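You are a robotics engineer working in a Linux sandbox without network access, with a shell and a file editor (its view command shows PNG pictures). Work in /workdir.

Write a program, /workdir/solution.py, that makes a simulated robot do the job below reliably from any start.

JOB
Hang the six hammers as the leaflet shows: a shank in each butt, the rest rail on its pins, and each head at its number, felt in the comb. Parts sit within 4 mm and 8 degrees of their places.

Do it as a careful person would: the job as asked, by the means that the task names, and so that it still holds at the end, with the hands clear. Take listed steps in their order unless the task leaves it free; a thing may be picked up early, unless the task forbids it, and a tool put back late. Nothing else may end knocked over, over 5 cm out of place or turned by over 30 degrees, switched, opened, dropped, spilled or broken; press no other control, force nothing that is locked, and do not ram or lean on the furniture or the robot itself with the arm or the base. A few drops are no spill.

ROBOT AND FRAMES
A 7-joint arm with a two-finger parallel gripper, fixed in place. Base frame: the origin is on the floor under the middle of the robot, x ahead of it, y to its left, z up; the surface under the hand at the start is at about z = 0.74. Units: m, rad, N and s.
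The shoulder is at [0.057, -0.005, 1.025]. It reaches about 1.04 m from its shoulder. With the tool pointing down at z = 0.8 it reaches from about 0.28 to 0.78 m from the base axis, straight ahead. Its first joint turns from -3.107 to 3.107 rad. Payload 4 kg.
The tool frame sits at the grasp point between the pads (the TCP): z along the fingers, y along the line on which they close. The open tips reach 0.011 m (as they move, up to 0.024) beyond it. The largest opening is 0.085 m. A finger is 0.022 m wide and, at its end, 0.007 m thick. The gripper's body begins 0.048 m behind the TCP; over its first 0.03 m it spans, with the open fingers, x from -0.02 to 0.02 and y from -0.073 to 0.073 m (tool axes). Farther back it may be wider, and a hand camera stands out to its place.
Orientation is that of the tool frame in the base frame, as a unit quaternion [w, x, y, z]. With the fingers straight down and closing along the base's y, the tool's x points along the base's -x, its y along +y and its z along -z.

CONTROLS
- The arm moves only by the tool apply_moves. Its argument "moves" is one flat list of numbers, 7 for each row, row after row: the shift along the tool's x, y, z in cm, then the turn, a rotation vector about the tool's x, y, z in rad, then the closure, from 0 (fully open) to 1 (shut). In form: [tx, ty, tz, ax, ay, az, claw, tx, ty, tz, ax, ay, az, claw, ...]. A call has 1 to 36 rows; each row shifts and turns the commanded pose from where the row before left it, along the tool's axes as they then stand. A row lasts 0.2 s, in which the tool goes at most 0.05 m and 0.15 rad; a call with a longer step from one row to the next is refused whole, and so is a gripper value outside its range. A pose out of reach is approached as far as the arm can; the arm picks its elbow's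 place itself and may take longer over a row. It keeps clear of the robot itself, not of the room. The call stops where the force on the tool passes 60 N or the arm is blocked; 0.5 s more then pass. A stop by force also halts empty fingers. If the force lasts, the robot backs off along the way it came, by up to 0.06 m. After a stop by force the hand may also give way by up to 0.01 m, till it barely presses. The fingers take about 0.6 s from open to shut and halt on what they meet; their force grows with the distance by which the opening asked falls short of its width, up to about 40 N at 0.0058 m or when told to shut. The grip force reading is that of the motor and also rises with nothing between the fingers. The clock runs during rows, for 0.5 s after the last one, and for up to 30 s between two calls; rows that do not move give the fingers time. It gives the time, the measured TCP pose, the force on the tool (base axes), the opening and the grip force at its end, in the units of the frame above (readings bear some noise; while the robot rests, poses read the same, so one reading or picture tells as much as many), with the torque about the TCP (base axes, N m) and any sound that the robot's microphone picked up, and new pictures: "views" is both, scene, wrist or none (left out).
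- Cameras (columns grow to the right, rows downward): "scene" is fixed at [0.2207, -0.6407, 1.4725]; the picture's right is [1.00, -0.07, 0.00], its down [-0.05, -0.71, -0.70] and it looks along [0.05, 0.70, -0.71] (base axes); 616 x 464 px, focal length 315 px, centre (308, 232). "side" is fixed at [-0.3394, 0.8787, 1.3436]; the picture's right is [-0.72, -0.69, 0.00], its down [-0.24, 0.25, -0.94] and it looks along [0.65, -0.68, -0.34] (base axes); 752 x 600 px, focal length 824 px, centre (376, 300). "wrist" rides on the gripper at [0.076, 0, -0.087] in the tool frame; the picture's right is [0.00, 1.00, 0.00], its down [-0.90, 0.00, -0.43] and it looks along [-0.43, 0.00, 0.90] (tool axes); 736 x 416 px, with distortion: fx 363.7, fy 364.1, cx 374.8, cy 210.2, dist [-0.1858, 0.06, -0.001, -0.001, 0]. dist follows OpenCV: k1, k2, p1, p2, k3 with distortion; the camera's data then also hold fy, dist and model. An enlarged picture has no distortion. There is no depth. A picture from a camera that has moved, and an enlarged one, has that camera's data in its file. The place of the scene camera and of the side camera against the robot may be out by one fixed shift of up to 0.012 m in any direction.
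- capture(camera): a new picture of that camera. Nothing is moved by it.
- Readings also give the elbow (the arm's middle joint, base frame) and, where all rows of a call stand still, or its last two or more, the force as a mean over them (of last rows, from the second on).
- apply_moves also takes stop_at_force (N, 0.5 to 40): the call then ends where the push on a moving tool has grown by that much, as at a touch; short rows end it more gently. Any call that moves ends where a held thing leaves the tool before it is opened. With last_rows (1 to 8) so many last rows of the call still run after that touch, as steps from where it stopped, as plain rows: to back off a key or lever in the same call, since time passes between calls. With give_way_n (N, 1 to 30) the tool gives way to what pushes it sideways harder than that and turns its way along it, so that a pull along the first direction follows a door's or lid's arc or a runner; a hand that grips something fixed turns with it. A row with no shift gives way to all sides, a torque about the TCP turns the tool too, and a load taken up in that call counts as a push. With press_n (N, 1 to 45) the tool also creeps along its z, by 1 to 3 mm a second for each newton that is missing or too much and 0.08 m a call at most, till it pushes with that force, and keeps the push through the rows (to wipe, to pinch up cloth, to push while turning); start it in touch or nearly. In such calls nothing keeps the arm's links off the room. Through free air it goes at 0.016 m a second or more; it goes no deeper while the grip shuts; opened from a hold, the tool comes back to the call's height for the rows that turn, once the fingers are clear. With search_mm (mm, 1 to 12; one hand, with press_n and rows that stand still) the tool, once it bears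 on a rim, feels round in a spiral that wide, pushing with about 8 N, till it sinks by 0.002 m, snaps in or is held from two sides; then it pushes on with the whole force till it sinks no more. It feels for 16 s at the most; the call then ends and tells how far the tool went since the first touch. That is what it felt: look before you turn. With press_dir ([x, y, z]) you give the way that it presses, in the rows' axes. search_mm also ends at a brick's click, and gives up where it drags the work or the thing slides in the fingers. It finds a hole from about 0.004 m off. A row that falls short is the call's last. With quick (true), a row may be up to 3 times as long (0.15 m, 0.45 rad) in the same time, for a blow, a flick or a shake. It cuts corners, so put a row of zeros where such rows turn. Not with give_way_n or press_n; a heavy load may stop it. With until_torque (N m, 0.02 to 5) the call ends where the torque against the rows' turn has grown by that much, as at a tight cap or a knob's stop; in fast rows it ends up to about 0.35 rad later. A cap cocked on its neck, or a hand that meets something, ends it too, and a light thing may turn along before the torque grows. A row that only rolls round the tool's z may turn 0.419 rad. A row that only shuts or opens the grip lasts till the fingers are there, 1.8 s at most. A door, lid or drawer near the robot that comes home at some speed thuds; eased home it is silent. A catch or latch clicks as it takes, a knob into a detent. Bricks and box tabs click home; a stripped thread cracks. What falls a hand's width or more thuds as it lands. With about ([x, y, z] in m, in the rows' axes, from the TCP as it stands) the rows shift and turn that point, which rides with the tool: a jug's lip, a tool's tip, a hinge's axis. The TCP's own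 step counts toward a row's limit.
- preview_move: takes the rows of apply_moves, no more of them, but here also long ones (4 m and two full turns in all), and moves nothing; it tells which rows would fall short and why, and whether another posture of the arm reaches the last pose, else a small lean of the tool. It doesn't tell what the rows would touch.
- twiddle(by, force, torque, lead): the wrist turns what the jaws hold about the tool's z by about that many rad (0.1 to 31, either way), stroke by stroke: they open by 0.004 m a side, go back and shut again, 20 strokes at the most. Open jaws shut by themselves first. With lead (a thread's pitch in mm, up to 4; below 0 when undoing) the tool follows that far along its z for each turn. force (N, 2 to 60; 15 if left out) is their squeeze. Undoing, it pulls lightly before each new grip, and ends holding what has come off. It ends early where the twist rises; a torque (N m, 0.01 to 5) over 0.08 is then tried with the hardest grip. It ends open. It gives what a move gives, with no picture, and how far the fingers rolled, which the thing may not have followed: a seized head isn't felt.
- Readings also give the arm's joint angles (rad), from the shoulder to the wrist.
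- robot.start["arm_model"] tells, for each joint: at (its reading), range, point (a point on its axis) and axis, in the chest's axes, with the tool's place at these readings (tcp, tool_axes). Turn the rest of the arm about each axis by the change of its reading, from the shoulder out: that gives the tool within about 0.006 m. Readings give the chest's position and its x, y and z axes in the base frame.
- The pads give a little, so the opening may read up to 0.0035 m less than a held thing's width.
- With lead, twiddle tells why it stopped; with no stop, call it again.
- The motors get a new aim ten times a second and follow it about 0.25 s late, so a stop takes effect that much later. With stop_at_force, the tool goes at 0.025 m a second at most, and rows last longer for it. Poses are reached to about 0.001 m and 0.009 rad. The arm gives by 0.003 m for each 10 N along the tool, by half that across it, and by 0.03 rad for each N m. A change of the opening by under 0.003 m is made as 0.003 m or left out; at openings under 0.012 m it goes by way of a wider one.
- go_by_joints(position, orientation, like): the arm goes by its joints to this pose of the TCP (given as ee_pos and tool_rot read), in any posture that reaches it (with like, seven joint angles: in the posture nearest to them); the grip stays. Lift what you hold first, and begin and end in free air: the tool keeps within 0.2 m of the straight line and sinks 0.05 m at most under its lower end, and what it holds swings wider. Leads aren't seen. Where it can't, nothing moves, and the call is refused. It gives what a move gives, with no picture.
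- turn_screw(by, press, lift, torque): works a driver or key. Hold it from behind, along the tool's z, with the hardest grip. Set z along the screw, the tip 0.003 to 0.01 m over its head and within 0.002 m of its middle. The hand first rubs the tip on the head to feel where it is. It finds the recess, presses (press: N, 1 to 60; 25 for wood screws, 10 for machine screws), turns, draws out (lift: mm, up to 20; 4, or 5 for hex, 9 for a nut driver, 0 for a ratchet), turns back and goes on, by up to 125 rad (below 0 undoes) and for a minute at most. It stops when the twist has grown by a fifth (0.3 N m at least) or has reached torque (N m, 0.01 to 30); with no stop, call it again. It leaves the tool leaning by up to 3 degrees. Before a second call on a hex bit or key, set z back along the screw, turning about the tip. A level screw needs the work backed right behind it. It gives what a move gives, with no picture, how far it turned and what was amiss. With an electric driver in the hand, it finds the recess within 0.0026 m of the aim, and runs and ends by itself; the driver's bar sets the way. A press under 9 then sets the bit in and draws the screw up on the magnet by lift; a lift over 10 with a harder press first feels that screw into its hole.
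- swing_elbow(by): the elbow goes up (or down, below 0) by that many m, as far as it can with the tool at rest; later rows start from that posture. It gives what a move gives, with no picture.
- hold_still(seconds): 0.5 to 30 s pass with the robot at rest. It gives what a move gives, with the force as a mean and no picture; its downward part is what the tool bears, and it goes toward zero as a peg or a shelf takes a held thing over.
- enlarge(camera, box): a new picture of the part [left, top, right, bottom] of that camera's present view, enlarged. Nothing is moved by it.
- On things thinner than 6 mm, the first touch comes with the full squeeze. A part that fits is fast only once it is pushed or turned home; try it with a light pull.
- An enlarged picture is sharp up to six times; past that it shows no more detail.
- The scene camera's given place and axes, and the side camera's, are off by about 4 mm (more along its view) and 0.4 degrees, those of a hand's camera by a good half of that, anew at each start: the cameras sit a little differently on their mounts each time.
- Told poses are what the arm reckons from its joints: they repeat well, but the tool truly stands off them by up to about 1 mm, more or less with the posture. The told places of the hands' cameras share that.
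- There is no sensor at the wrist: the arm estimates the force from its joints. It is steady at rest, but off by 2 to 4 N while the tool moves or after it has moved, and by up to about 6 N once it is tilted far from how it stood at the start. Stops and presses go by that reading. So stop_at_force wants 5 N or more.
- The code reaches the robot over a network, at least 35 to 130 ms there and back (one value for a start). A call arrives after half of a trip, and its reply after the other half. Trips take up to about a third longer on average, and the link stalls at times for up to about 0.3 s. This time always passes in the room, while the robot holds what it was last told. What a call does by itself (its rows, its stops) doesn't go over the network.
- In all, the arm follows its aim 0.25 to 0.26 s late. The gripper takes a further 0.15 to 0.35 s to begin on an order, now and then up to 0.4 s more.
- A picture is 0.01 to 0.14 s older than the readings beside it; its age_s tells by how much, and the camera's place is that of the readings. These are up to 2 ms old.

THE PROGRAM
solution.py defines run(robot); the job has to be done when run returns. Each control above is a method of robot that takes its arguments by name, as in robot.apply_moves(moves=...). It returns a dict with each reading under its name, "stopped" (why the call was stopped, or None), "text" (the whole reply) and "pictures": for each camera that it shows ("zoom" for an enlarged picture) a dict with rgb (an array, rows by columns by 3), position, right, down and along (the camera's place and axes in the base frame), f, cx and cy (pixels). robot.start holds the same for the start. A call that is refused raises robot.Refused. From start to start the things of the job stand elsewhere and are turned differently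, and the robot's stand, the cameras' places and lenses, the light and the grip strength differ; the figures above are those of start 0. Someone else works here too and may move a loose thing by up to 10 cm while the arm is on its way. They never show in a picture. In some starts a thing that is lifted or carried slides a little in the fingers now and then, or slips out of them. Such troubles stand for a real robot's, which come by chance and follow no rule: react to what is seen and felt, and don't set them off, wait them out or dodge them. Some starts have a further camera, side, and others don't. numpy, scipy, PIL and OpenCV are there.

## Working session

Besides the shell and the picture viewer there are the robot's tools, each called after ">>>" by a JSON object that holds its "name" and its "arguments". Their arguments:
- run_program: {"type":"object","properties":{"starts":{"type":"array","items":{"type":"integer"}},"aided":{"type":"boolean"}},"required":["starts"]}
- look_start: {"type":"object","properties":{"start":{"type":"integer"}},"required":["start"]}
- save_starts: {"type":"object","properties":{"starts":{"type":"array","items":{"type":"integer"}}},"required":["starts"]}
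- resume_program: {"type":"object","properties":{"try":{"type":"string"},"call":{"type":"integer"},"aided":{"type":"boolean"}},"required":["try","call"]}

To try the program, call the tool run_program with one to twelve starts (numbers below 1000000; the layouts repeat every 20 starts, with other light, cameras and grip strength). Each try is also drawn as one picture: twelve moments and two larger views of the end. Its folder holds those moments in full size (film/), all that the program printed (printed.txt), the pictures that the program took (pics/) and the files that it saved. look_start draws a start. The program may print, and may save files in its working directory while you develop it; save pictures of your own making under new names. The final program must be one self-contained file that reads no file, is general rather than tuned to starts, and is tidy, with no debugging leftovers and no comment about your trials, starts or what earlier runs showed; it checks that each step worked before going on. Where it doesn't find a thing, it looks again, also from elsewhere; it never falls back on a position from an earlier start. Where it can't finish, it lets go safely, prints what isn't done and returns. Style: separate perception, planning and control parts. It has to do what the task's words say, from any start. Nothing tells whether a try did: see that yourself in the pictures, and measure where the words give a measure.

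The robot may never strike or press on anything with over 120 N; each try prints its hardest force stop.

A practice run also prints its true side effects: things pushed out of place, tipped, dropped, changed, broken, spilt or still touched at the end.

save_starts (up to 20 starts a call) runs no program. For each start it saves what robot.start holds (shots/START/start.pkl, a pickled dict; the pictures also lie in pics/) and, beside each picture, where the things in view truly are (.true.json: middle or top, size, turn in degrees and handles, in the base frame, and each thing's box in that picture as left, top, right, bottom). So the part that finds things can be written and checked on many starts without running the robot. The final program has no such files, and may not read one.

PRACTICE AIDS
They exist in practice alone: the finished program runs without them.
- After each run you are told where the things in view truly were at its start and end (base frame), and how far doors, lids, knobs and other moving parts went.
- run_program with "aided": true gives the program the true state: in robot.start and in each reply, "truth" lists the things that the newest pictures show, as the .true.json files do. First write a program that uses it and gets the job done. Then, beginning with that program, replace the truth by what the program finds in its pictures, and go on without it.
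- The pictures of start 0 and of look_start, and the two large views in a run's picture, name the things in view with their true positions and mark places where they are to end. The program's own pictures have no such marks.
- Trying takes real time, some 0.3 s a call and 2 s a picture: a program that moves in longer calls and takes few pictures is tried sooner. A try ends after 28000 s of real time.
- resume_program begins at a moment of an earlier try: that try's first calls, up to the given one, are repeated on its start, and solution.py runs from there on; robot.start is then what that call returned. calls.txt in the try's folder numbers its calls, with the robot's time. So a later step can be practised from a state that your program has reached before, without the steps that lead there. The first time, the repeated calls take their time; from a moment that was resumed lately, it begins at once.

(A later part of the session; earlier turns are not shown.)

```bash
cd /workdir; cat src/d_plan.py src/e_control.py
```

```text
# ======================================================================================
# Planning
# ======================================================================================

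SHOULDER = np.array([60.0, 0.0, 1025.0])
UPPER_ARM, FOREARM, WRIST_TO_TOOL = 420.8, 314.4, 309.5
LEAST_REACH, EASY_REACH, FULL_REACH = 280.0, 708.0, 730.0
GREATEST_LEAN = 63 * DEGREE
SAFE_HEIGHT = 200.0  # over the table, for the lowest point of the hand and what it holds
WRIST = wrist_shape()

# Fingers down, closing along x, with the camera on the -y side.
HAND_DOWN = turn(unit(X - Y), np.pi)

RAIL_GRIP_X = 99.0

# The tool's pose in a part's frame, the width between the shut pads, and the open gap.
Grip = collections.namedtuple("Grip", "tool width opening")

# A line across a part on which the pads can close, and how far below it they are to reach.
Handle = collections.namedtuple("Handle", "point across width bite")
SHANK_HANDLE = Handle(96 * Z, X, 2 * SHANK_RADIUS, 2.3)
HEAD_HANDLES = [Handle(HEAD_MIDDLE_Y * Y, Y, FELT_TIP_Y - TAIL_END_Y, 4.7),
                Handle(6 * Y, X, 2 * TAIL_HALF, 4.7), Handle(6 * Y, Z, 2 * TAIL_HALF, 4.7)]
RAIL_HANDLES = [Handle(x * X + RAIL_MIDDLE_Y * Y, *rest)
                for x in (0, -50, 50, -RAIL_GRIP_X, RAIL_GRIP_X)
                for rest in ((Y, RAIL_WIDTH, 6.0), (Z, 2 * RAIL_HALF, -2.0))]


# ---- The arm -------------------------------------------------------------------------

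def wrist_offset(tool):
    return tool[:3, 3] - WRIST_TO_TOOL * tool[:3, 2] - SHOULDER


def stretch(tool):
    """The distance from shoulder to wrist that a tool pose asks for."""
    return length(wrist_offset(tool))


def lean_of(tool):
    return np.arccos(np.clip(-tool[2, 2], -1, 1))


def forearm(tool):
    """The direction of the forearm in the tool frame, with the elbow up."""
    span, outward = min(stretch(tool), FULL_REACH), unit(wrist_offset(tool))
    along = (UPPER_ARM ** 2 - FOREARM ** 2 + span ** 2) / (2 * span)
    rise = np.sqrt(max(UPPER_ARM ** 2 - along ** 2, 0))
    return unit((span - along) * outward - rise * unit(Z - outward[2] * outward)) @ tool[:3, :3]


def strain_of(tools):
    """The cost of tool poses for the arm: a long reach, or a wrist nearly straight or folded."""
    spans = [stretch(tool) for tool in tools]
    if not LEAST_REACH < min(spans) <= max(spans) <= FULL_REACH:
        return np.inf
    if max(lean_of(tool) for tool in tools) > GREATEST_LEAN:
        return np.inf
    bends = [abs(np.arccos(forearm(tool)[2]) / DEGREE - 62) for tool in tools]
    return 0.5 * max(0.0, max(spans) - EASY_REACH) + 0.4 * max(0.0, max(bends) - 45)


def twist_between(start, goal):
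    """The part of the turn from one tool pose to another that is a roll about the fingers."""
    _, _, z, w = Rotation.from_matrix(start[:3, :3].T @ goal[:3, :3]).as_quat()
    return wrapped(2 * np.arctan2(z, w))


def feasible_twist(start, goal, last_joint):
    """The roll to the goal, the long way round if the last joint would else meet its stop."""
    twist = twist_between(start, goal)
    expected = last_joint + wrapped(heading_of(forearm(start)) - last_joint) - twist
    expected += wrapped(heading_of(forearm(goal)) - expected)
    slack = 0.3 if stretch(goal) < 640 else 0.04
    return twist + 2 * np.pi * np.sign(expected) * (abs(expected) > np.pi + slack)


# ---- Waypoints -----------------------------------------------------------------------

def between(start, goal, pivot, step, twist=None):
    """Tool poses from start to goal, on which the pivot (tool frame) moves in a straight line."""
    short = twist_between(start, goal)
    twist = short if twist is None else twist
    swing = rotvec_of(inverse(start) @ goal @ turn(Z, -short))
    first, last = mapped(start, pivot), mapped(goal, pivot)
    angle = np.hypot(length(swing), twist)
    count = int(max((length(last - first) + angle * length(pivot)) / step, angle / 0.14)) + 1
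    poses = []
    for part in np.arange(1, count + 1) / count:
        turned = start @ pose(rotvec=part * swing) @ turn(Z, part * twist)
        poses.append(shift(*(first + part * (last - first) - mapped(turned, pivot))) @ turned)
    return poses


def leaned(tool, about, axis=None, reach=EASY_REACH + 8):
    """The tool pose, leant toward the robot about a point as little as brings it in reach."""
    axis = unit(np.cross(Z, about - SHOULDER)) if axis is None else axis
    if stretch(tool) <= reach:
        return tool
    options = [turn(axis, angle * DEGREE, about) @ tool
               for angle in sorted(range(-60, 61), key=abs)]
    return min(options, key=lambda option: max(stretch(option), reach))


def raised(tool, outline):
    """The tool pose at which the outline (points in the tool frame) is at a safe height."""
    points = mapped(tool, outline)
    lift = shift(z=max(0.0, TABLE_Z + SAFE_HEIGHT - points[:, 2].min()))
    return leaned(lift @ tool, mapped(lift, points[points[:, 2].argmin()]))


def backed(tool, distance):
    """The tool pose drawn upward in the plane of the pads."""
    across = tool[:3, 1]
    return shift(*distance * unit(Z - across * across[2])) @ tool


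def viewpoint(target, distance, mount, heading, tilt=ORIGIN):
    """A tool pose from which the camera sees the target, clear of the fingers."""
    tool = turn(Z, heading - np.pi / 2) @ pose(rotvec=tilt) @ HAND_DOWN
    sight = tool[:3, :3] @ unit(Z - 0.3 * X)
    tool = shift(*(target - distance * sight - mapped(tool, mount[:3, 3]))) @ tool
    return leaned(tool, target)


# ---- Grips ---------------------------------------------------------------------------

def hand_at(tool, opening):
    return [Thing("gripper", gripper_shape(round(opening)), tool), Thing("wrist", WRIST, tool)]


def hand_points(tool, opening):
    return np.vstack([part.points() for part in hand_at(tool, opening)])


def clearance(tool, opening, scenery):
    """The least distance of the hand from the scenery; it may come right down to the table."""
    hand, points = hand_at(tool, opening), hand_points(tool, opening)
    low, high = points.min(0) - 15, points.max(0) + 15
    gaps = [points[:, 2].min() - TABLE_Z + 4]
    for thing in scenery:
        near = thing.points()
        near = near[((near > low) & (near < high)).all(1)]
        if len(near):
            level = points[points[:, 2] < near[:, 2].max() + 15]
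            gaps.append(thing.distance_to(level).min(initial=15))
            gaps += [part.distance_to(near).min() for part in hand]
    return min(gaps)


def can_approach(tool, opening, scenery):
    return all(clearance(backed(tool, way), opening, scenery) > -1 for way in (0, 20, 50))


def cheapest(options, cost, acceptable):
    """The option of least finite cost among the acceptable ones, or None."""
    options = list(options)
    ranked = sorted((cost(option), index) for index, option in enumerate(options))
    return next((options[index] for price, index in ranked
                 if np.isfinite(price) and acceptable(options[index])), None)


def pinch(point, pitch, depth):
    """A tool pose from above that puts the tool's axis, depth along it, at the point.

    With a positive pitch (degrees) the hand leans to the camera's side.
    """
    return shift(*point) @ turn(X, pitch * DEGREE) @ HAND_DOWN @ shift(z=-depth)


def corner_grip(where, handle, lean, side=1):
    """A grip from above on a part at any pose, by the lowest corners of the leaning pads."""
    across = side * handle.across
    up = unit(where[2, :3] - across * (across @ where[2, :3]))
    frame = np.eye(4)
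    frame[:3] = np.column_stack([across, np.cross(up, across), up, handle.point - handle.bite * up])
    tool = frame @ pinch(ORIGIN, lean, fingertip_depth(handle.width))
    return Grip(tool @ shift(-np.sign(lean) * PAD_HALF_WIDTH), handle.width,
                min(handle.width + 14, FULL_OPENING))


def plan_standing_shank(standing, seat, scenery):
    """A shank's pose, turned about its axis to suit the hand, its grip and its seat; or None."""
    def grip(pitch):
        return Grip(pinch((0, 0, 85), pitch, 9), 2 * SHANK_RADIUS, 19)

    def tools(pitch):
        return [shift(z=lift) @ seat @ grip(pitch).tool for lift in (0, 22)]

    pitch = cheapest(range(-30, 46, 2), lambda pitch: abs(pitch) + strain_of(tools(pitch)),
                     lambda pitch: all(clearance(tool, 16, scenery) > 1 for tool in tools(pitch)))
    if pitch is None:
        return None
    bearing = heading_of(standing[:3, 3] - SHOULDER) - heading_of(seat[:3, 3] - SHOULDER)
    spin = heading_of(seat[:3, 0]) + bearing - heading_of(standing[:3, 0])
    return standing @ turn(Z, spin), grip(pitch), seat


def plan_fallen_shank(lying, seat, scenery):
    """The same for a shank that has fallen over: the hand leans at the table and at the butt."""
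    ends = [lying, lying @ turn(Y, np.pi, SHANK_LENGTH / 2 * Z)]
    ends = [where @ turn(Z, heading_of(where[2, :2]) + np.pi / 2) for where in ends]
    takes = [(where, corner_grip(where, SHANK_HANDLE, lean))
             for where in ends for lean in range(-55, 1, 5)]
    takes = [(where, grip) for where, grip in takes
             if can_approach(where @ grip.tool, grip.opening, scenery)]

    def tools(option):
        where, grip, turned = option
        return [where @ grip.tool, turned @ grip.tool, shift(z=22) @ turned @ grip.tool]

    def cost(option):
        return strain_of(tools(option)) + max(map(lean_of, tools(option))) / DEGREE

    options = [(*take, seat @ turn(Z, spin * DEGREE)) for take in takes for spin in range(0, 360, 15)]
    return cheapest(options, cost,
                    lambda option: all(clearance(tool, 16, scenery) > 3 for tool in tools(option)[1:]))


def plan_head(lying, seat, scenery):
    """The least pitched grip that takes a head from where it is to its seat, or None."""
    def grip(option):
        pitch, lift = option
        return Grip(pinch((0, 2, lift), pitch, 9), 2 * TAIL_HALF, 19)

    def tools(option):
        return [where @ grip(option).tool for where in (lying, seat, shift(z=12) @ seat)]

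    option = cheapest(itertools.product(range(-30, 46, 2), (0, 3, 6, 9)),
                      lambda option: abs(option[0]) + 10 * option[1] + strain_of(tools(option)),
                      lambda option: all(clearance(tool, 18, scenery) > 1 for tool in tools(option)))
    return None if option is None else grip(option)


def rail_grip(end, pitch):
    """A grip toward one end of the rail, with the camera on the side of that end."""
    tip = (end * RAIL_GRIP_X, RAIL_MIDDLE_Y, 2 - RAIL_HALF + PAD_HALF_WIDTH * np.sin(pitch * DEGREE))
    tool = shift(*tip) @ turn(Z, end * np.pi / 2) @ pinch(ORIGIN, pitch, fingertip_depth(RAIL_WIDTH))
    return Grip(tool, RAIL_WIDTH, 36)


def plan_rail(lying, seat, scenery):
    """The rail's grip, and where to let go of it on the pins (in the seat's frame); or None."""
    def plan(option):
        end, pitch, roll = option
        return rail_grip(end, pitch), shift(z=7) @ turn(X, roll * DEGREE)

    def cost(option):
        grip, release = plan(option)
        tools = [shift(z=25) @ lying @ grip.tool, shift(z=16) @ seat @ release @ grip.tool]
        nearness = length(mapped(seat, grip.tool[:3, 3])[:2]) / 50
        return abs(option[1] - 15) / 5 + 2 * abs(option[2]) + nearness + strain_of(tools)

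    def acceptable(option):
        grip, release = plan(option)
        return (clearance(lying @ grip.tool, grip.opening, scenery) > 2
                and clearance(seat @ release @ grip.tool, 27, scenery) > 1)

    option = cheapest(itertools.product((-1, 1), range(0, 41, 5), range(-8, 9, 2)), cost, acceptable)
    return None if option is None else plan(option)


# ---- Laying a part down anew ---------------------------------------------------------

def table_places():
    """Frames all over the near part of the table."""
    return [pose((x, y, TABLE_Z), Z * yaw * DEGREE)
            for x, y, yaw in lattice(range(380, 741, 40), range(-400, 401, 40), range(0, 360, 30))]


def plan_shift(part, handles, rolls, places, scenery, has_room, usable=lambda place: True):
    """A grip, and the tool pose at which to let go, that lay a part on one of the places,
    rolled from upright by as few degrees as can be; or None."""
    ways = []
    for handle, lean, side in itertools.product(handles, (-55, -45, -30, -15, 0, 45, 55), (-1, 1)):
        grip = corner_grip(part.pose, handle, lean, side)
        take = part.pose @ grip.tool
        price = strain_of([take, backed(take, 30)]) + length(handle.point) / 20
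        if np.isfinite(price) and can_approach(take, grip.opening, scenery):
            for roll in rolls:
                rest = turn(X, roll * DEGREE) @ inverse(part.shape.spine)
                lowest = min(part.at(rest).points()[:, 2].min() + 1,
                             hand_points(rest @ grip.tool, grip.width + 6)[:, 2].min() - 1)
                rest = shift(z=-lowest) @ rest
                lean = max(lean_of(take), lean_of(rest @ grip.tool))
                if lean < GREATEST_LEAN:
                    ways.append((price + 2 * abs(roll) + 8 * lean, grip, rest))
    ways.sort(key=lambda way: way[0])

    def cost(option):
        (price, grip, rest), place = option
        tool = place @ rest @ grip.tool
        return (price + length(place[:2, 3] - part.spine[:2, 3]) / 30
                + 2 * angle_between(place[:3, 0], part.spine[:3, 0])
                + strain_of([tool, backed(tool, 30)]))

    def acceptable(option):
        (_, grip, rest), place = option
        tool = place @ rest @ grip.tool
        return (has_room(part.at(place @ rest).points(), hand_points(tool, grip.opening))
                and can_approach(tool, grip.opening, scenery) and usable(place))

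    for way in ways[:24]:
        if option := cheapest([(way, place) for place in places], cost, acceptable):
            (_, grip, rest), place = option
            return grip, place @ rest @ grip.tool
    return None


def plan_rail_shift(rail, seat, scenery, has_room):
    """For a rail that lies on its side, against something, or where its right end is too far."""
    final = min((rail_grip(end, 15).tool for end in (-1, 1)), key=lambda tool: stretch(seat @ tool))
    places = [place for place in table_places() if stretch(shift(z=60) @ place @ final) < EASY_REACH]
    return plan_shift(rail, RAIL_HANDLES, (0, -32, 32, -90, 90), places, scenery, has_room,
                      lambda place: plan_rail(place @ shift(z=RAIL_HALF), seat, scenery) is not None)


def plan_head_shift(head, scenery, has_room):
    """For a fallen head: taken end to end, it can be rolled by a quarter turn at a time."""
    places = [place for place in table_places() if length(place[:2, 3]) < 660
              and angle_between(place[:2, 0], place[:2, 3]) < 35 * DEGREE]
    return plan_shift(head, HEAD_HANDLES, (0, -90, 90, 180), places, scenery, has_room)


# ======================================================================================
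# Control
# ======================================================================================

FAST, BRISK, SLOW, CREEP = 45.0, 20.0, 5.0, 2.0  # mm in each row of 0.2 s
TOUCH, LIGHT_TOUCH = 12.0, 8.0  # N


class Setback(Exception):
    """A step did not work out; it may be tried again."""


class Lost(Setback):
    """The part at hand is not where it should be."""


class DeadEnd(Setback):
    """The part at hand is out of sight or out of reach; trying again will not help."""


class Arm:
    """Moves the hand, works the gripper and takes wrist pictures."""

    def __init__(self, robot):
        self.robot = robot
        self.hand = Thing("hand", None)
        self.held, self.claw, self.grip_width = None, 0.0, 0.0
        self._note(robot.start)
        self.mount = inverse(self.pose) @ told_camera(robot.start["pictures"]["wrist"])

    @property
    def pose(self):
        return self.hand.pose

    def _note(self, reply):
        w, x, y, z = reply["tool_rot"]
        self.hand.pose = pose(1000 * np.array(reply["ee_pos"]),
                              Rotation.from_quat([x, y, z, w]).as_rotvec())
        self.opening = float(np.clip(1000 * reply["opening"], 0, FULL_OPENING))
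        self.hand.shape = gripper_shape(round(self.opening))
        self.joints = reply["joint angles"]
        self.force = np.array(reply["ft_force"])

    def _send(self, rows, **options):
        """Run the rows; False if the robot cut them short."""
        for first in range(0, len(rows), 36):
            moves = [float(value) for row in rows[first:first + 36] for value in (*row, self.claw)]
            reply = self.robot.apply_moves(moves=moves, views="none", **options)
            self._note(reply)
            if self.held is not None and self.opening < self.grip_width - 3:
                raise Lost(f"{self.release(None).name} slipped out of the fingers")
            if reply["stopped"]:
                return False
        return True

    def follow(self, poses, guard=None):
        """Pass through closely spaced poses; with guard (N), only until something is touched."""
        steps = [inverse(a) @ b for a, b in zip([self.pose, *poses], poses)]
        rows = [(*step[:3, 3] / 10, *rotvec_of(step)) for step in steps] + [(0,) * 6]
        return self._send(rows, **({} if guard is None else {"stop_at_force": guard}))

    def move(self, goal, step=BRISK, guard=None, pivot=ORIGIN):
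        return self.follow(between(self.pose, goal, pivot, step), guard)

    def nudge(self, offset, step=SLOW, guard=None):
        return self.move(shift(*offset) @ self.pose, step, guard)

    def settle(self, goal, step=SLOW, guard=None, tolerance=0.65):
        """Move to a near goal and work off the error that the joints leave."""
        free = self.move(goal, step, guard)
        for _ in range(4):
            error = goal[:3, 3] - self.pose[:3, 3]
            if not free or max(length(error[:2]), abs(error[2]) / 2) < tolerance:
                break
            free = self.nudge(0.7 * error, SLOW, guard)
        return free

    def outline(self):
        """Points of the hand, and of what it holds should that slip, in the tool frame."""
        points = hand_points(np.eye(4), self.opening)
        if self.held is None:
            return points
        held = mapped(self.held.local, self.held.shape.edges[:, :3])
        return np.vstack([points, held, held + self.held.play.sag * Z])

    def travel(self, goal):
        """Go to a pose in free air by way of the safe height."""
        outline = self.outline()
        pivot = ORIGIN if self.held is None else self.held.local[:3, 3]
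        up, over = raised(self.pose, outline), raised(goal, outline)
        twist = feasible_twist(self.pose, goal, self.joints[6])
        twist += wrapped(twist_between(up, over) - twist)
        path = between(self.pose, up, pivot, FAST) + between(up, over, pivot, FAST, twist)
        if not self.follow(path + between(over, goal, pivot, FAST)):
            raise Setback("the arm was stopped on its way")
        error = inverse(self.pose) @ goal
        if length(error[:3, 3]) > 3 or length(rotvec_of(error)) > 0.02:
            self.move(goal)

    def open(self, width):
        self.claw = max(0.0, 1 - width / FULL_OPENING)
        self._send([(0,) * 6] * 2)

    def close(self):
        self.claw = 1.0
        self._send([(0,) * 6] * 2)

    def take(self, part):
        part.hand_to(self.hand, held=True)
        self.held, self.grip_width = part, self.opening

    def release(self, carrier):
        part, self.held = self.held, None
        part.hand_to(carrier)
        return part

    def _picture(self, name, camera, points, margin):
        if points is None:
            return self.robot.capture(camera=name)["pictures"][name]
        whole = View(self.robot.start["pictures"][name], camera)
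        pixels = whole.project(points).clip(0, whole.size)
        low, high = pixels.min(0) - margin, pixels.max(0) + margin
        half = whole.size / 2 * np.clip(((high - low) / whole.size).max(), 1 / 6, 1)
        centre = ((low + high) / 2).clip(half, whole.size - half)
        box = [float(value) for value in (*(centre - half), *(centre + half))]
        return self.robot.enlarge(camera=name, box=box)["pictures"]["zoom"]

    def look(self, points=None, margin=40):
        """A wrist picture: the whole of it, or enlarged to frame the points."""
        camera = self.pose @ self.mount
        return View(self._picture("wrist", camera, points, margin), camera, [self.hand])

    def look_from_aside(self, points):
        """A picture of the scene camera, enlarged to frame the points."""
        camera = told_camera(self.robot.start["pictures"]["scene"])
        picture = self._picture("scene", camera, points, 5)
        return View(picture, camera, hand_at(self.pose, self.opening), slack=0.3)

    def calibrate(self):
        """Find how the camera truly sits against the fingers."""
        pads = Thing("pads", pads_shape(self.opening), self.pose)
        view = self.look(pads.points(), margin=12)
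        view.blockers = []
        seen, share = fit([pads], [view], [], (1.8, 1.8, 1.8, 0.002, 0.002, 0.002), tolerance=0.08)
        if share > 0.5:
            self.mount = inverse(seen) @ view.camera
        return share > 0.5
```

```bash
cd /workdir; cat src/f_job.py src/z_debug.py
```

```text
# ======================================================================================
# The job
# ======================================================================================

TRIES = 8
SWEEP = [mapped(turn(Z, bearing * DEGREE), (radius, 0, TABLE_Z))
         for radius in (570, 440, 700) for bearing in (3, 40, -35, 75, -70)]


class Handler:
    """Looking for parts, picking them up and steering them: what all of the steps share."""

    def __init__(self, robot):
        self.arm, self.bench = Arm(robot), Bench()
        self.taken_from, self.first_hold = None, None

    # ---- Looking ---------------------------------------------------------------------

    def look_from_above(self, target, distance, heading=None, tilt=ORIGIN, points=None):
        arm = self.arm
        if heading is None:
            heading = heading_of(target) + 0.3 * np.sign(arm.joints[6])
        arm.travel(raised(viewpoint(target, distance, arm.mount, heading, tilt), arm.outline()))
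        return arm.look(points)

    def look_around(self, target, distance, points=None):
        """Pictures of a place from three directions."""
        pitch = 0.35 if length(target[:2]) > 540 else -0.35
        heading = heading_of(target) + 0.3 * np.sign(self.arm.joints[6])
        return [self.look_from_above(target, distance, heading, tilt, points)
                for tilt in (0.42 * Y, pitch * X, -0.42 * Y)]

    def find(self, things):
        """Look over the table until all of these things, which stand on it, are found."""
        bench = self.bench
        last_seen = {thing: thing.pose for thing in things if thing not in bench.missing}
        bench.missing.update(things)

        def guesses(thing, view):
            if thing in last_seen:
                yield last_seen[thing]
            yield from bench.guesses(thing, view)

        for target in [where[:3, 3] for where in last_seen.values()] + SWEEP:
            view = self.look_from_above(target, 550, heading_of(target))
            for thing in things:
                for guess in guesses(thing, view) if thing in bench.missing else ():
                    thing.pose = guess
                    if bench.track(thing, self.arm.look(thing.points(), 15), SURE_FIT):
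                        bench.missing.discard(thing)
                        break
            if not bench.missing.intersection(things):
                return
        lost = ", ".join(thing.name for thing in things if thing in bench.missing)
        raise Setback(f"cannot find the {lost}")

    def search(self, part):
        """Look for a part that may lie anyhow, first where it was last, then all over."""
        bench, last = self.bench, part.spine[:3, 3] * (1, 1, 0) + TABLE_Z * Z
        self.arm.travel(raised(self.arm.pose, self.arm.outline()))
        self.arm.open(FULL_OPENING)
        self.find(bench.holders)
        for target in [last, *SWEEP]:
            for guess in bench.loose_guesses(part, self.look_around(target, 450), target):
                part.pose = guess
                if bench.pin_down(part, self.look_around(part.spine[:3, 3], 330, part.points())):
                    bench.missing.discard(part)
                    return
        part.pose = shift(*last)
        raise DeadEnd(f"cannot find {part.name}")

    def come_to(self, thing, station, focus=None):
        """Go to station(), a tool pose by the thing, and see that the thing is still there."""
        for _ in range(3):
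            self.arm.travel(station())
            view = self.arm.look(None if focus is None else focus())
            if self.bench.track(thing, view):
                return view
            if thing not in self.bench.holders:
                raise Lost(f"{thing.name} is no longer where it lay")
            self.find([thing])
        raise Setback(f"cannot make out the {thing.name}")

    def look_at_jig(self, points=None):
        view = self.arm.look(points)
        if not self.bench.track(self.bench.jig, view):
            raise Setback("the jig is no longer where it stood")
        return view

    def both_views(self, part, wrist_view):
        """A wrist picture of a part at the jig and, if the jig shows there, one from aside."""
        aside = self.arm.look_from_aside(np.vstack([part.points(), self.bench.jig.points()]))
        return [wrist_view, aside] if self.bench.register(aside) else [wrist_view]

    def measure_hold(self, wrist_view):
        part = self.arm.held
        self.bench.measure_hold(part, self.both_views(part, wrist_view))

    # ---- Taking and putting ----------------------------------------------------------

    def come_over(self, part, grip, height, focus=None):
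        """Bring the open fingers over a part and look at it there."""
        self.arm.open(grip.opening)
        return self.come_to(part.carrier or part, lambda: backed(part.pose @ grip.tool, height), focus)

    def seize(self, part, grip, lift):
        """Go down over a part, shut the fingers, check that they hold it, and lift it."""
        arm = self.arm
        goal = backed(part.pose @ grip.tool, -2.0 * (part.carrier is None))
        lowest = hand_points(goal, grip.width)[:, 2].min()
        goal = shift(z=max(0.0, TABLE_Z + 0.5 - lowest)) @ goal
        above = backed(goal, length(arm.pose[:3, 3] - goal[:3, 3]))
        if arm.settle(above, tolerance=0.8) and arm.move(goal, SLOW, TOUCH):
            arm.settle(goal, guard=TOUCH, tolerance=0.8)
        if length(arm.pose[:3, 3] - goal[:3, 3]) > 6:
            arm.move(above)
            raise Lost(f"something is in the way of {part.name}")
        arm.close()
        if abs(arm.opening - grip.width) > 2.2:
            arm.open(grip.opening)
            arm.move(above)
            raise Lost(f"the fingers missed {part.name}")
        self.taken_from = Thing("spot", None, part.local, part.carrier)
        arm.take(part)
        part.local = self.first_hold = squared_in_fingers(part.local, inverse(grip.tool))
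        arm.nudge(lift * Z, SLOW, TOUCH)

    def goal_for(self, place, key=ORIGIN):
        """The tool pose that puts the held part at a place, tilted about its key point if
        the arm is too short for that."""
        goal = place @ inverse(self.arm.held.local)
        axis = unit(np.cross(Z, place[:3, 3] - SHOULDER))
        if self.arm.held is self.bench.rail:
            axis = place[:3, 0]
        return leaned(goal, mapped(place, key), axis, FULL_REACH + 1)

    def check_hold(self, place, opening):
        """Put the held part back if it has slipped so far that the hand cannot place it."""
        part, goal = self.arm.held, self.goal_for(place)
        tilt = length(rotvec_of(inverse(place) @ goal @ part.local))
        if tilt > 3.5 * DEGREE or clearance(goal, opening, self.bench.besides(part)) < -1:
            self.put_back()
            raise Lost(f"{part.name} has slipped in the fingers")

    def align(self, place, keys, measure, tolerance):
        """Steer the held part to place() by pictures, till its key points are there."""
        arm = self.arm
        for attempt in range(5):
            measure()
            error = mapped(place(), keys) - mapped(arm.held.pose, keys)
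            if length(error[:, :2]).max() < tolerance * (1 + attempt / 8):
                return
            arm.settle(self.goal_for(place(), np.mean(keys, axis=0)), guard=TOUCH)

    def lower_into(self, seat, depth):
        """Lower the held part till it bears; raise a Setback unless that is at its seat."""
        arm, part = self.arm, self.arm.held
        arm.nudge(-(depth + 11) * Z, CREEP, LIGHT_TOUCH)
        height = (inverse(seat) @ part.pose)[2, 3]
        if abs(height) > 3.2:
            arm.nudge((depth - height + 4) * Z)
            raise Setback(f"{part.name} does not go home")

    def let_go(self, carrier, opening, rise):
        arm = self.arm
        arm.release(carrier)
        arm.open(opening)
        arm.move(backed(arm.pose, rise), SLOW, TOUCH)

    def lay_down(self, goal):
        """Set the held part down gently at a tool pose; it has to be looked for again."""
        arm = self.arm
        arm.travel(shift(z=30) @ goal)
        arm.settle(shift(z=14) @ goal, guard=TOUCH, tolerance=0.5)
        arm.move(goal, CREEP, LIGHT_TOUCH)
        self.bench.missing.add(arm.held)
        self.let_go(None, arm.opening + 7, 35)

    def put_back(self):
        """Return the held part to where it was taken from."""
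        spot, scenery = self.taken_from, self.bench.besides(self.arm.held)

        def goal():
            level = self.goal_for(spot.pose)
            return level if clearance(level, 19, scenery) > -1 else spot.pose @ inverse(self.first_hold)

        if spot.carrier is not None:
            self.come_to(spot.carrier, lambda: raised(goal(), self.arm.outline()))
        self.lay_down(goal())

    def shift_part(self, part, planner):
        """Lay a part down so that the hand can take it as it must."""
        near = part.spine[:3, 3]
        view = self.look_from_above(np.r_[520 * unit(near[:2] * (1, 0.6)), TABLE_Z], 550)
        plan = planner(self.bench.besides(part), self.bench.room_in(view, part))
        if plan is None:
            raise DeadEnd(f"cannot get at {part.name}")
        grip, release = plan
        self.come_over(part, grip, 35)
        self.seize(part, grip, 20)
        self.lay_down(release)


class Job(Handler):
    """The steps of the leaflet, each checked before the next."""

    def __init__(self, robot):
        super().__init__(robot)
        self.rail_release = None

    def survey(self):
        arm, bench = self.arm, self.bench
        arm.open(40)
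        for target in SWEEP:
            if arm.calibrate():
                break
            self.look_from_above(target, 450)
        self.find([*bench.holders, bench.rail])
        bench.number_shanks()
        self.read_heads()

    def read_heads(self):
        arm, rack = self.arm, self.bench.rack

        def station(distance):
            target = mapped(rack.pose, (0, -5, 40))
            return viewpoint(target, distance, arm.mount, heading_of(rack.pose[:3, 1]))

        for distance in (240, 300, 200):
            view = self.come_to(rack, functools.partial(station, distance), rack.points)
            if self.bench.number_heads(view):
                return
        raise Setback("cannot read the heads' numbers")

    # ---- Shanks ----------------------------------------------------------------------

    def fetch_shank(self, shank):
        bench, standing = self.bench, shank.pose[2, 2] > 0.9
        planner = plan_standing_shank if standing else plan_fallen_shank
        plan = planner(shank.pose, bench.jig.pose @ shift(*shank.seat[:3, 3]), bench.besides(shank))
        if plan is None:
            raise DeadEnd(f"cannot get at {shank.name} or its butt")
        shank.pose, grip, seat = plan
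        shank.seat = inverse(bench.jig.pose) @ seat
        shank.play = SHANK_PLAY if standing else SLANTED_SHANK_PLAY
        view = self.come_over(shank, grip, 50 if standing else 35, (shank.carrier or shank).points)
        if not bench.measure(shank, [view], (0.3, 0.3, 0.3, 0.02, 0.02, 1e-4), 12 * Z):
            raise Lost(f"{shank.name} is no longer where it was")
        self.seize(shank, grip, 28)

    def place_shank(self, shank):
        arm, bench = self.arm, self.bench
        hover = BORE_MOUTH_Z - BORE_FLOOR_Z + 3

        def goal(lift):
            return self.goal_for(bench.seat(shank, lift))

        def measure():
            self.measure_hold(self.look_at_jig(shank.points()))

        self.come_to(bench.jig, lambda: raised(goal(0), arm.outline()))
        measure()
        arm.move(goal(hover + 28), pivot=shank.local[:3, 3])
        measure()
        arm.settle(goal(hover), guard=TOUCH)
        self.align(lambda: bench.seat(shank, hover), [ORIGIN], measure, 0.8)
        self.lower_into(bench.seat(shank), hover)
        self.let_go(bench.jig, 16, 44)
        shank.pose = bench.seat(shank)
        self.check(shank, shank.points(), (0.2, 0.2, 1.5, 0.012, 0.012, 1e-4), 8 * Z)

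    # ---- Rail ------------------------------------------------------------------------

    def fetch_rail(self, rail):
        arm, bench = self.arm, self.bench
        if rail.pose[2, 2] > 0.9:
            arm.open(36)
            if not bench.face_rail(self.look_from_above(rail.pose[:3, 3], 330)):
                raise Lost("cannot make out the rail")
        plan = plan_rail(rail.pose, bench.seat(rail), bench.besides(rail))
        if plan is None:
            return self.shift_part(rail, functools.partial(plan_rail_shift, rail, bench.seat(rail)))
        grip, self.rail_release = plan
        lying = rail.pose
        self.come_over(rail, grip, 25)
        self.seize(rail, grip, 20)
        bearing = unit(lying[:2, 3] + bench.jig.pose[:2, 3])
        turning_place = np.r_[520 * bearing, TABLE_Z + SAFE_HEIGHT + RAIL_PLAY.sag + 10]
        for facing in (lying, bench.seat(rail)):
            arm.travel(self.goal_for(pose(turning_place, Z * heading_of(facing[:3, 0]))))

    def place_rail(self, rail):
        arm, bench = self.arm, self.bench
        holes = [(x, 0, -RAIL_HALF) for x in both(PIN_X)]

        def place(lift, standoff=0.0):
            return bench.seat(rail) @ shift(0, -standoff, lift) @ self.rail_release

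        def station():
            high = place(76 + RAIL_PLAY.sag, 7)
            return leaned(self.goal_for(high), high[:3, 3], high[:3, 0])

        def measure():
            self.measure_hold(self.look_at_jig())

        self.measure_hold(self.come_to(bench.jig, station))
        self.check_hold(place(0), 27)
        arm.move(self.goal_for(place(65, 7)), pivot=rail.local[:3, 3])
        measure()
        arm.move(self.goal_for(place(30, 6)), SLOW, TOUCH, rail.local[:3, 3])
        measure()
        arm.settle(self.goal_for(place(17)), guard=TOUCH)
        self.align(lambda: place(17), holes, measure, 0.8)
        arm.nudge(-17 * Z, CREEP, TOUCH)
        measure()
        if length(mapped(place(0) - rail.pose, holes)).max() > 5:
            arm.nudge(22 * Z)
            raise Setback("the rail does not go on its pins")
        self.let_go(bench.jig, 27, 30)
        rail.pose = bench.seat(rail)
        self.check(rail, None, (0.5, 0.5, 3, 0.01, 0.02, 0.003))

    # ---- Heads -----------------------------------------------------------------------

    def fetch_head(self, head):
        bench = self.bench
        grip = plan_head(head.pose, bench.seat(head), bench.besides(head))
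        if grip is None:
            return self.shift_part(head, functools.partial(plan_head_shift, head))
        view = self.come_over(head, grip, 38, lambda: mapped(head.pose, [(-60, -30, -20), (60, 50, 10)]))
        if not bench.measure(head, [view], (0.4, 0.4, 0.3, 0.015, 0.015, 0.03)):
            raise Lost(f"{head.name} is no longer where it was")
        self.seize(head, grip, 22)

    def place_head(self, head):
        arm, bench = self.arm, self.bench
        shank = bench.shanks[bench.heads.index(head)]
        entry, mouth = BORE_FLOOR_Z + SHANK_LENGTH + TAIL_HALF - HUNG_HEAD_Z, -TAIL_HALF * Z

        def on_shank(lift=0.0, back=0.0):
            x, y, _ = mapped(inverse(bench.jig.pose) @ shank.pose, SHANK_LENGTH * Z)
            return bench.jig.pose @ shift(x, y + back, HUNG_HEAD_Z + lift)

        def goal(lift, back=0.0):
            return self.goal_for(on_shank(entry + lift, back), mouth)

        def with_shank():
            return np.vstack([head.points(), shank.points()])

        def measure():
            self.measure_hold(arm.look(np.vstack([head.points(), mapped(shank.pose, [90 * Z])]), 8))

        self.measure_hold(self.come_to(bench.jig, lambda: raised(goal(0), arm.outline())))
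        self.check_hold(on_shank(), 18)
        arm.move(goal(26, max(0.0, 2 - 35 * head.local[2, 1])), pivot=head.local[:3, 3])
        views = self.both_views(head, self.look_at_jig(with_shank()))
        shank.pose = bench.seat(shank)
        bench.measure(shank, views, (0.15, 0.15, 0.2, 0.012, 0.012, 1e-4), 8 * Z)
        bench.measure_hold(head, views)
        arm.move(goal(8), SLOW, TOUCH)
        arm.settle(goal(2.5), guard=TOUCH, tolerance=0.5)
        self.align(lambda: on_shank(entry + 2.5), [mouth], measure, 0.6)
        self.lower_into(on_shank(), entry + 2.5)
        self.let_go(bench.jig, 18, 36)
        head.pose = on_shank()
        self.check(head, with_shank(), (1, 1, 1.5, 0.03, 0.02, 0.03))

    # ---- The whole -------------------------------------------------------------------

    def check(self, part, points, doubt, about=ORIGIN):
        """See that a part that has just been let go sits at its place."""
        bench = self.bench
        bench.missing.add(part)
        views = self.both_views(part, self.look_at_jig(points))
        bench.missing.discard(part)
        if not (bench.measure(part, views, doubt, about) and bench.is_home(part)):
            raise Lost(f"{part.name} does not sit at its place")

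    def hang(self, part, fetch, place):
        """Fetch a part and place it, again after each setback, till it is seen at its place."""
        bench = self.bench
        for _ in range(TRIES):
            try:
                if part in bench.missing:
                    part.hand_to(None)
                    self.search(part)
                if bench.is_home(part) and self.arm.held is None:
                    return part.hand_to(bench.jig)
                if self.arm.held is None:
                    fetch(part)
                if self.arm.held is part:
                    return place(part)
            except Lost:
                bench.missing.add(part)
            except DeadEnd:
                raise
            except Setback:
                continue
        raise Setback(f"{part.name} will not go to its place")

    def inspect(self):
        """Look at the finished jig from above; a head or rail that is amiss counts as missing."""
        bench, jig = self.bench, self.bench.jig
        middle = mapped(jig.pose, 150 * Z)
        station = functools.partial(viewpoint, middle, 280, self.arm.mount, heading_of(middle))
        views = self.both_views(bench.rail, self.come_to(jig, station, jig.points))
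        for part in [bench.rail, *bench.heads]:
            if not (bench.measure(part, views, (0.7, 0.7, 1, 0.01, 0.01, 0.01)) and bench.is_home(part)):
                bench.missing.add(part)

    def work(self):
        bench = self.bench
        self.survey()
        steps = [(shank, self.fetch_shank, self.place_shank) for shank in bench.shanks]
        steps.append((bench.rail, self.fetch_rail, self.place_rail))
        steps += [(head, self.fetch_head, self.place_head) for head in bench.heads]
        for step in steps:
            self.hang(*step)
        self.inspect()
        for step in steps:
            if step[0] in bench.missing:
                self.hang(*step)
        self.withdraw()

    def withdraw(self):
        """Leave the hand empty and clear of everything."""
        arm = self.arm
        if arm.held is not None:
            self.put_back()
        arm.travel(raised(arm.pose, arm.outline() + 40 * Z))

    def undone(self):
        parts = [*self.bench.shanks, self.bench.rail, *self.bench.heads]
        return [part.name for part in parts if part.seat is None or not self.bench.is_home(part)]


def squared_in_fingers(seen, planned):
    """A part's pose in the tool frame once the shut pads have centred and squared it."""
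    error = seen @ inverse(planned)
    x, _, z = error[:3, 3]
    return pose((x, 0, z), Y * rotvec_of(error)[1]) @ planned


def run(robot):
    job = Job(robot)
    try:
        job.work()
    except (Setback, robot.Refused) as reason:
        with contextlib.suppress(Setback, robot.Refused):
            job.withdraw()
        print(f"Stopped: {reason}. Not hung: {', '.join(job.undone())}.")

# ---------------- development only
import pickle, traceback, os
np.set_printoptions(precision=1, suppress=True, linewidth=200)
class D: log=open('log.txt','w'); n=0; view=None; fits=[]; job=None; t=0; calls=0
def L(*a): print(*a,file=D.log,flush=True)
def flush():
    if D.view is None: return
    v=D.view; im=np.ascontiguousarray(v.rgb[...,::-1])
    for k,px in enumerate(D.fits):
        for u in px: cv2.circle(im,tuple(int(round(c*16)) for c in u),14,[(255,0,255),(0,255,0),(255,255,0),(0,0,255)][k%4],-1,cv2.LINE_AA,4)
    cv2.imwrite('o%03d.jpg'%D.n,im[::-1,::-1],[1,88]); D.view=None; D.fits=[]
_look=Arm.look; _vi=View.__init__
def vi(s,p,*a,**k): _vi(s,p,*a,**k); s.rgb=p['rgb']; s.pic=p
View.__init__=vi
def look(s,*a,**k):
    flush(); v=_look(s,*a,**k); D.n+=1; D.view=v; b=D.job.bench
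    L('PIC',D.n,'f=%d'%v.focal[0],'t=%.0f'%D.t,'call',D.calls)
    pic=dict(v.pic); pic['rgb']=cv2.imencode('.png',v.rgb)[1]
    pickle.dump(dict(pic=pic,camera=v.camera,tool=s.pose,opening=s.opening,table=b.table,things=[(t.name,t.pose,t.carrier.name if t.carrier else None,t in b.missing) for t in b.everything]),open('v%03d.pkl'%D.n,'wb'))
    pickle.dump(D.truth,open('t%03d.pkl'%D.n,'wb'))
    return v
Arm.look=look
_la=Arm.look_from_aside
def la(s,*a):
    v=_la(s,*a); p=dict(v.pic); p['rgb']=cv2.imencode('.png',p['rgb'])[1]; pickle.dump(p,open('s%03d.pkl'%D.n,'wb')); return v
Arm.look_from_aside=la
_fit=fit; D.quiet=0
def note(things,w,q,views,scenery,axes,tag='fit'):
    t=things[0]; a=t.pose if axes is None else axes; d=inverse(a)@w@inverse(t.pose)@a
    L('   %s %-6s q=%.2f'%(tag,t.name.rjust(6)[-6:] if t.name[:5]!='shank' or 'stand' in t.name else 'shank ',q),d[:3,3],np.degrees(rotvec_of(d)),len(views) if views[0].slack==0 else 'aside')
    if q>.25 and D.view in views: D.fits.append(Outline([x.at(w@inverse(t.pose)@x.pose) for x in things],D.view,[x for x in scenery if x not in things]).pixels)
def fit(things,views,scenery,doubt,axes=None,*a,**k):
    w,q=_fit(things,views,scenery,doubt,axes,*a,**k)
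    if not D.quiet: note(things,w,q,views,scenery,axes)
    return w,q
_mh=Bench.measure_hold
def mh(s,part,views):
    D.quiet=1; old=part.at(part.pose); q=_mh(s,part,views); D.quiet=0; note([old],part.pose,q,views,s.besides(part),None,'hold'); true_est(part); return q
Bench.measure_hold=mh
def true_est(p):
    c=mapped(p.pose,{'s':(0,0,52.5),'h':(0,26.5,0),'t':(0,2,0)}[p.name[0]]); key={'s':'hammer shank','h':'felt hammer head','t':'hammer rest rail'}[p.name[0]]
    T=[t for t in D.truth if t['name']==key]
    if T:
        t=min(T,key=lambda t:length(1000*np.array(t['centre'])-c)); L('   TRUE-est',(1000*np.array(t['centre'])-c)@p.pose[:3,:3],'tilt',t['tilt'],'est %.1f'%np.degrees(angle_between(p.pose[:3,2],Z)))
def traced(cls,name):
    f=getattr(cls,name)
    def g(s,*a,**k):
        L('==',name,*[x if isinstance(x,(int,float,str)) else getattr(x,'name','') for x in a])
        try: return f(s,*a,**k)
        except Setback as e:
            if not hasattr(e,'told'): e.told=1; L('!! SETBACK',e); print('t=%.0f pic %d call %d setback: %s'%(D.t,D.n,D.calls,e))
            raise
    setattr(cls,name,g)
for _c in(Handler,Job):
  for _n in list(vars(_c)):
    if _n.startswith(('fetch','place','find','shift','let_go','read','search','lay','put','inspect','check_')): traced(_c,_n)
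D.truth=[]
_fl=Bench.fit_loose
def fl(s,part,guess,views,colours):
    D.quiet=1; w,q=_fl(s,part,guess,views,colours); D.quiet=0; note([part.at(guess)],w,q,views,s.besides(part),None,'loose'); L('     colour %.2f at'%colours.score_at(w),(w@part.shape.spine)[:3,3],'tilt %.0f'%np.degrees(angle_between(w[:3,2],Z))); return w,q
Bench.fit_loose=fl
_pd=Bench.pin_down
def pd(s,part,views):
    r=_pd(s,part,views); L('   PINNED',r); true_est(part); return r
Bench.pin_down=pd
_ji=Job.__init__
def ji(s,r): D.job=s; _ji(s,r)
Job.__init__=ji
class Spy:
    def __init__(s,r): s.r=r; s.start=r.start; s.Refused=r.Refused
    def __getattr__(s,n):
        f=getattr(s.r,n)
        def g(**k):
            out=f(**k); D.calls+=1; D.t=out.get('time_s',D.t)
            if out.get('truth') and n in('capture','enlarge'):
                D.truth=out['truth']+[t for t in D.truth if k['camera']=='scene' and t not in out['truth']]
            if 'ee_pos' in out and n not in('capture','enlarge'):
                a=D.job.arm; q=out['tool_rot']; p=pose(1000*np.array(out['ee_pos']),Rotation.from_quat([*q[1:],q[0]]).as_rotvec()); ex=''
                if a.held is not None:
                    h=inverse(D.job.bench.jig.pose)@p@a.held.local; ex='held@jig %s %s'%(h[:3,3],np.degrees(rotvec_of(h)))
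                snd={x:y for x,y in out.items() if 'sound' in x and y}
                L('  mv',len(k.get('moves',()))//7,'g' if 'stop_at_force' in k else ' ',p[:3,3],'F',np.array(out['ft_force']),'op %.1f'%(out['opening']*1e3),'S%.0f q7 %.2f'%(stretch(p),out['joint angles'][6]),ex,(out['stopped'] or '')[:40],snd or '')
            return out
        return g
_run=run
def run(robot):
    try: _run(Spy(robot))
    except Exception: print(traceback.format_exc()[-500:]); L(traceback.format_exc())
    flush(); print('end t=%.0f pics %d calls %d'%(D.t,D.n,D.calls))
```

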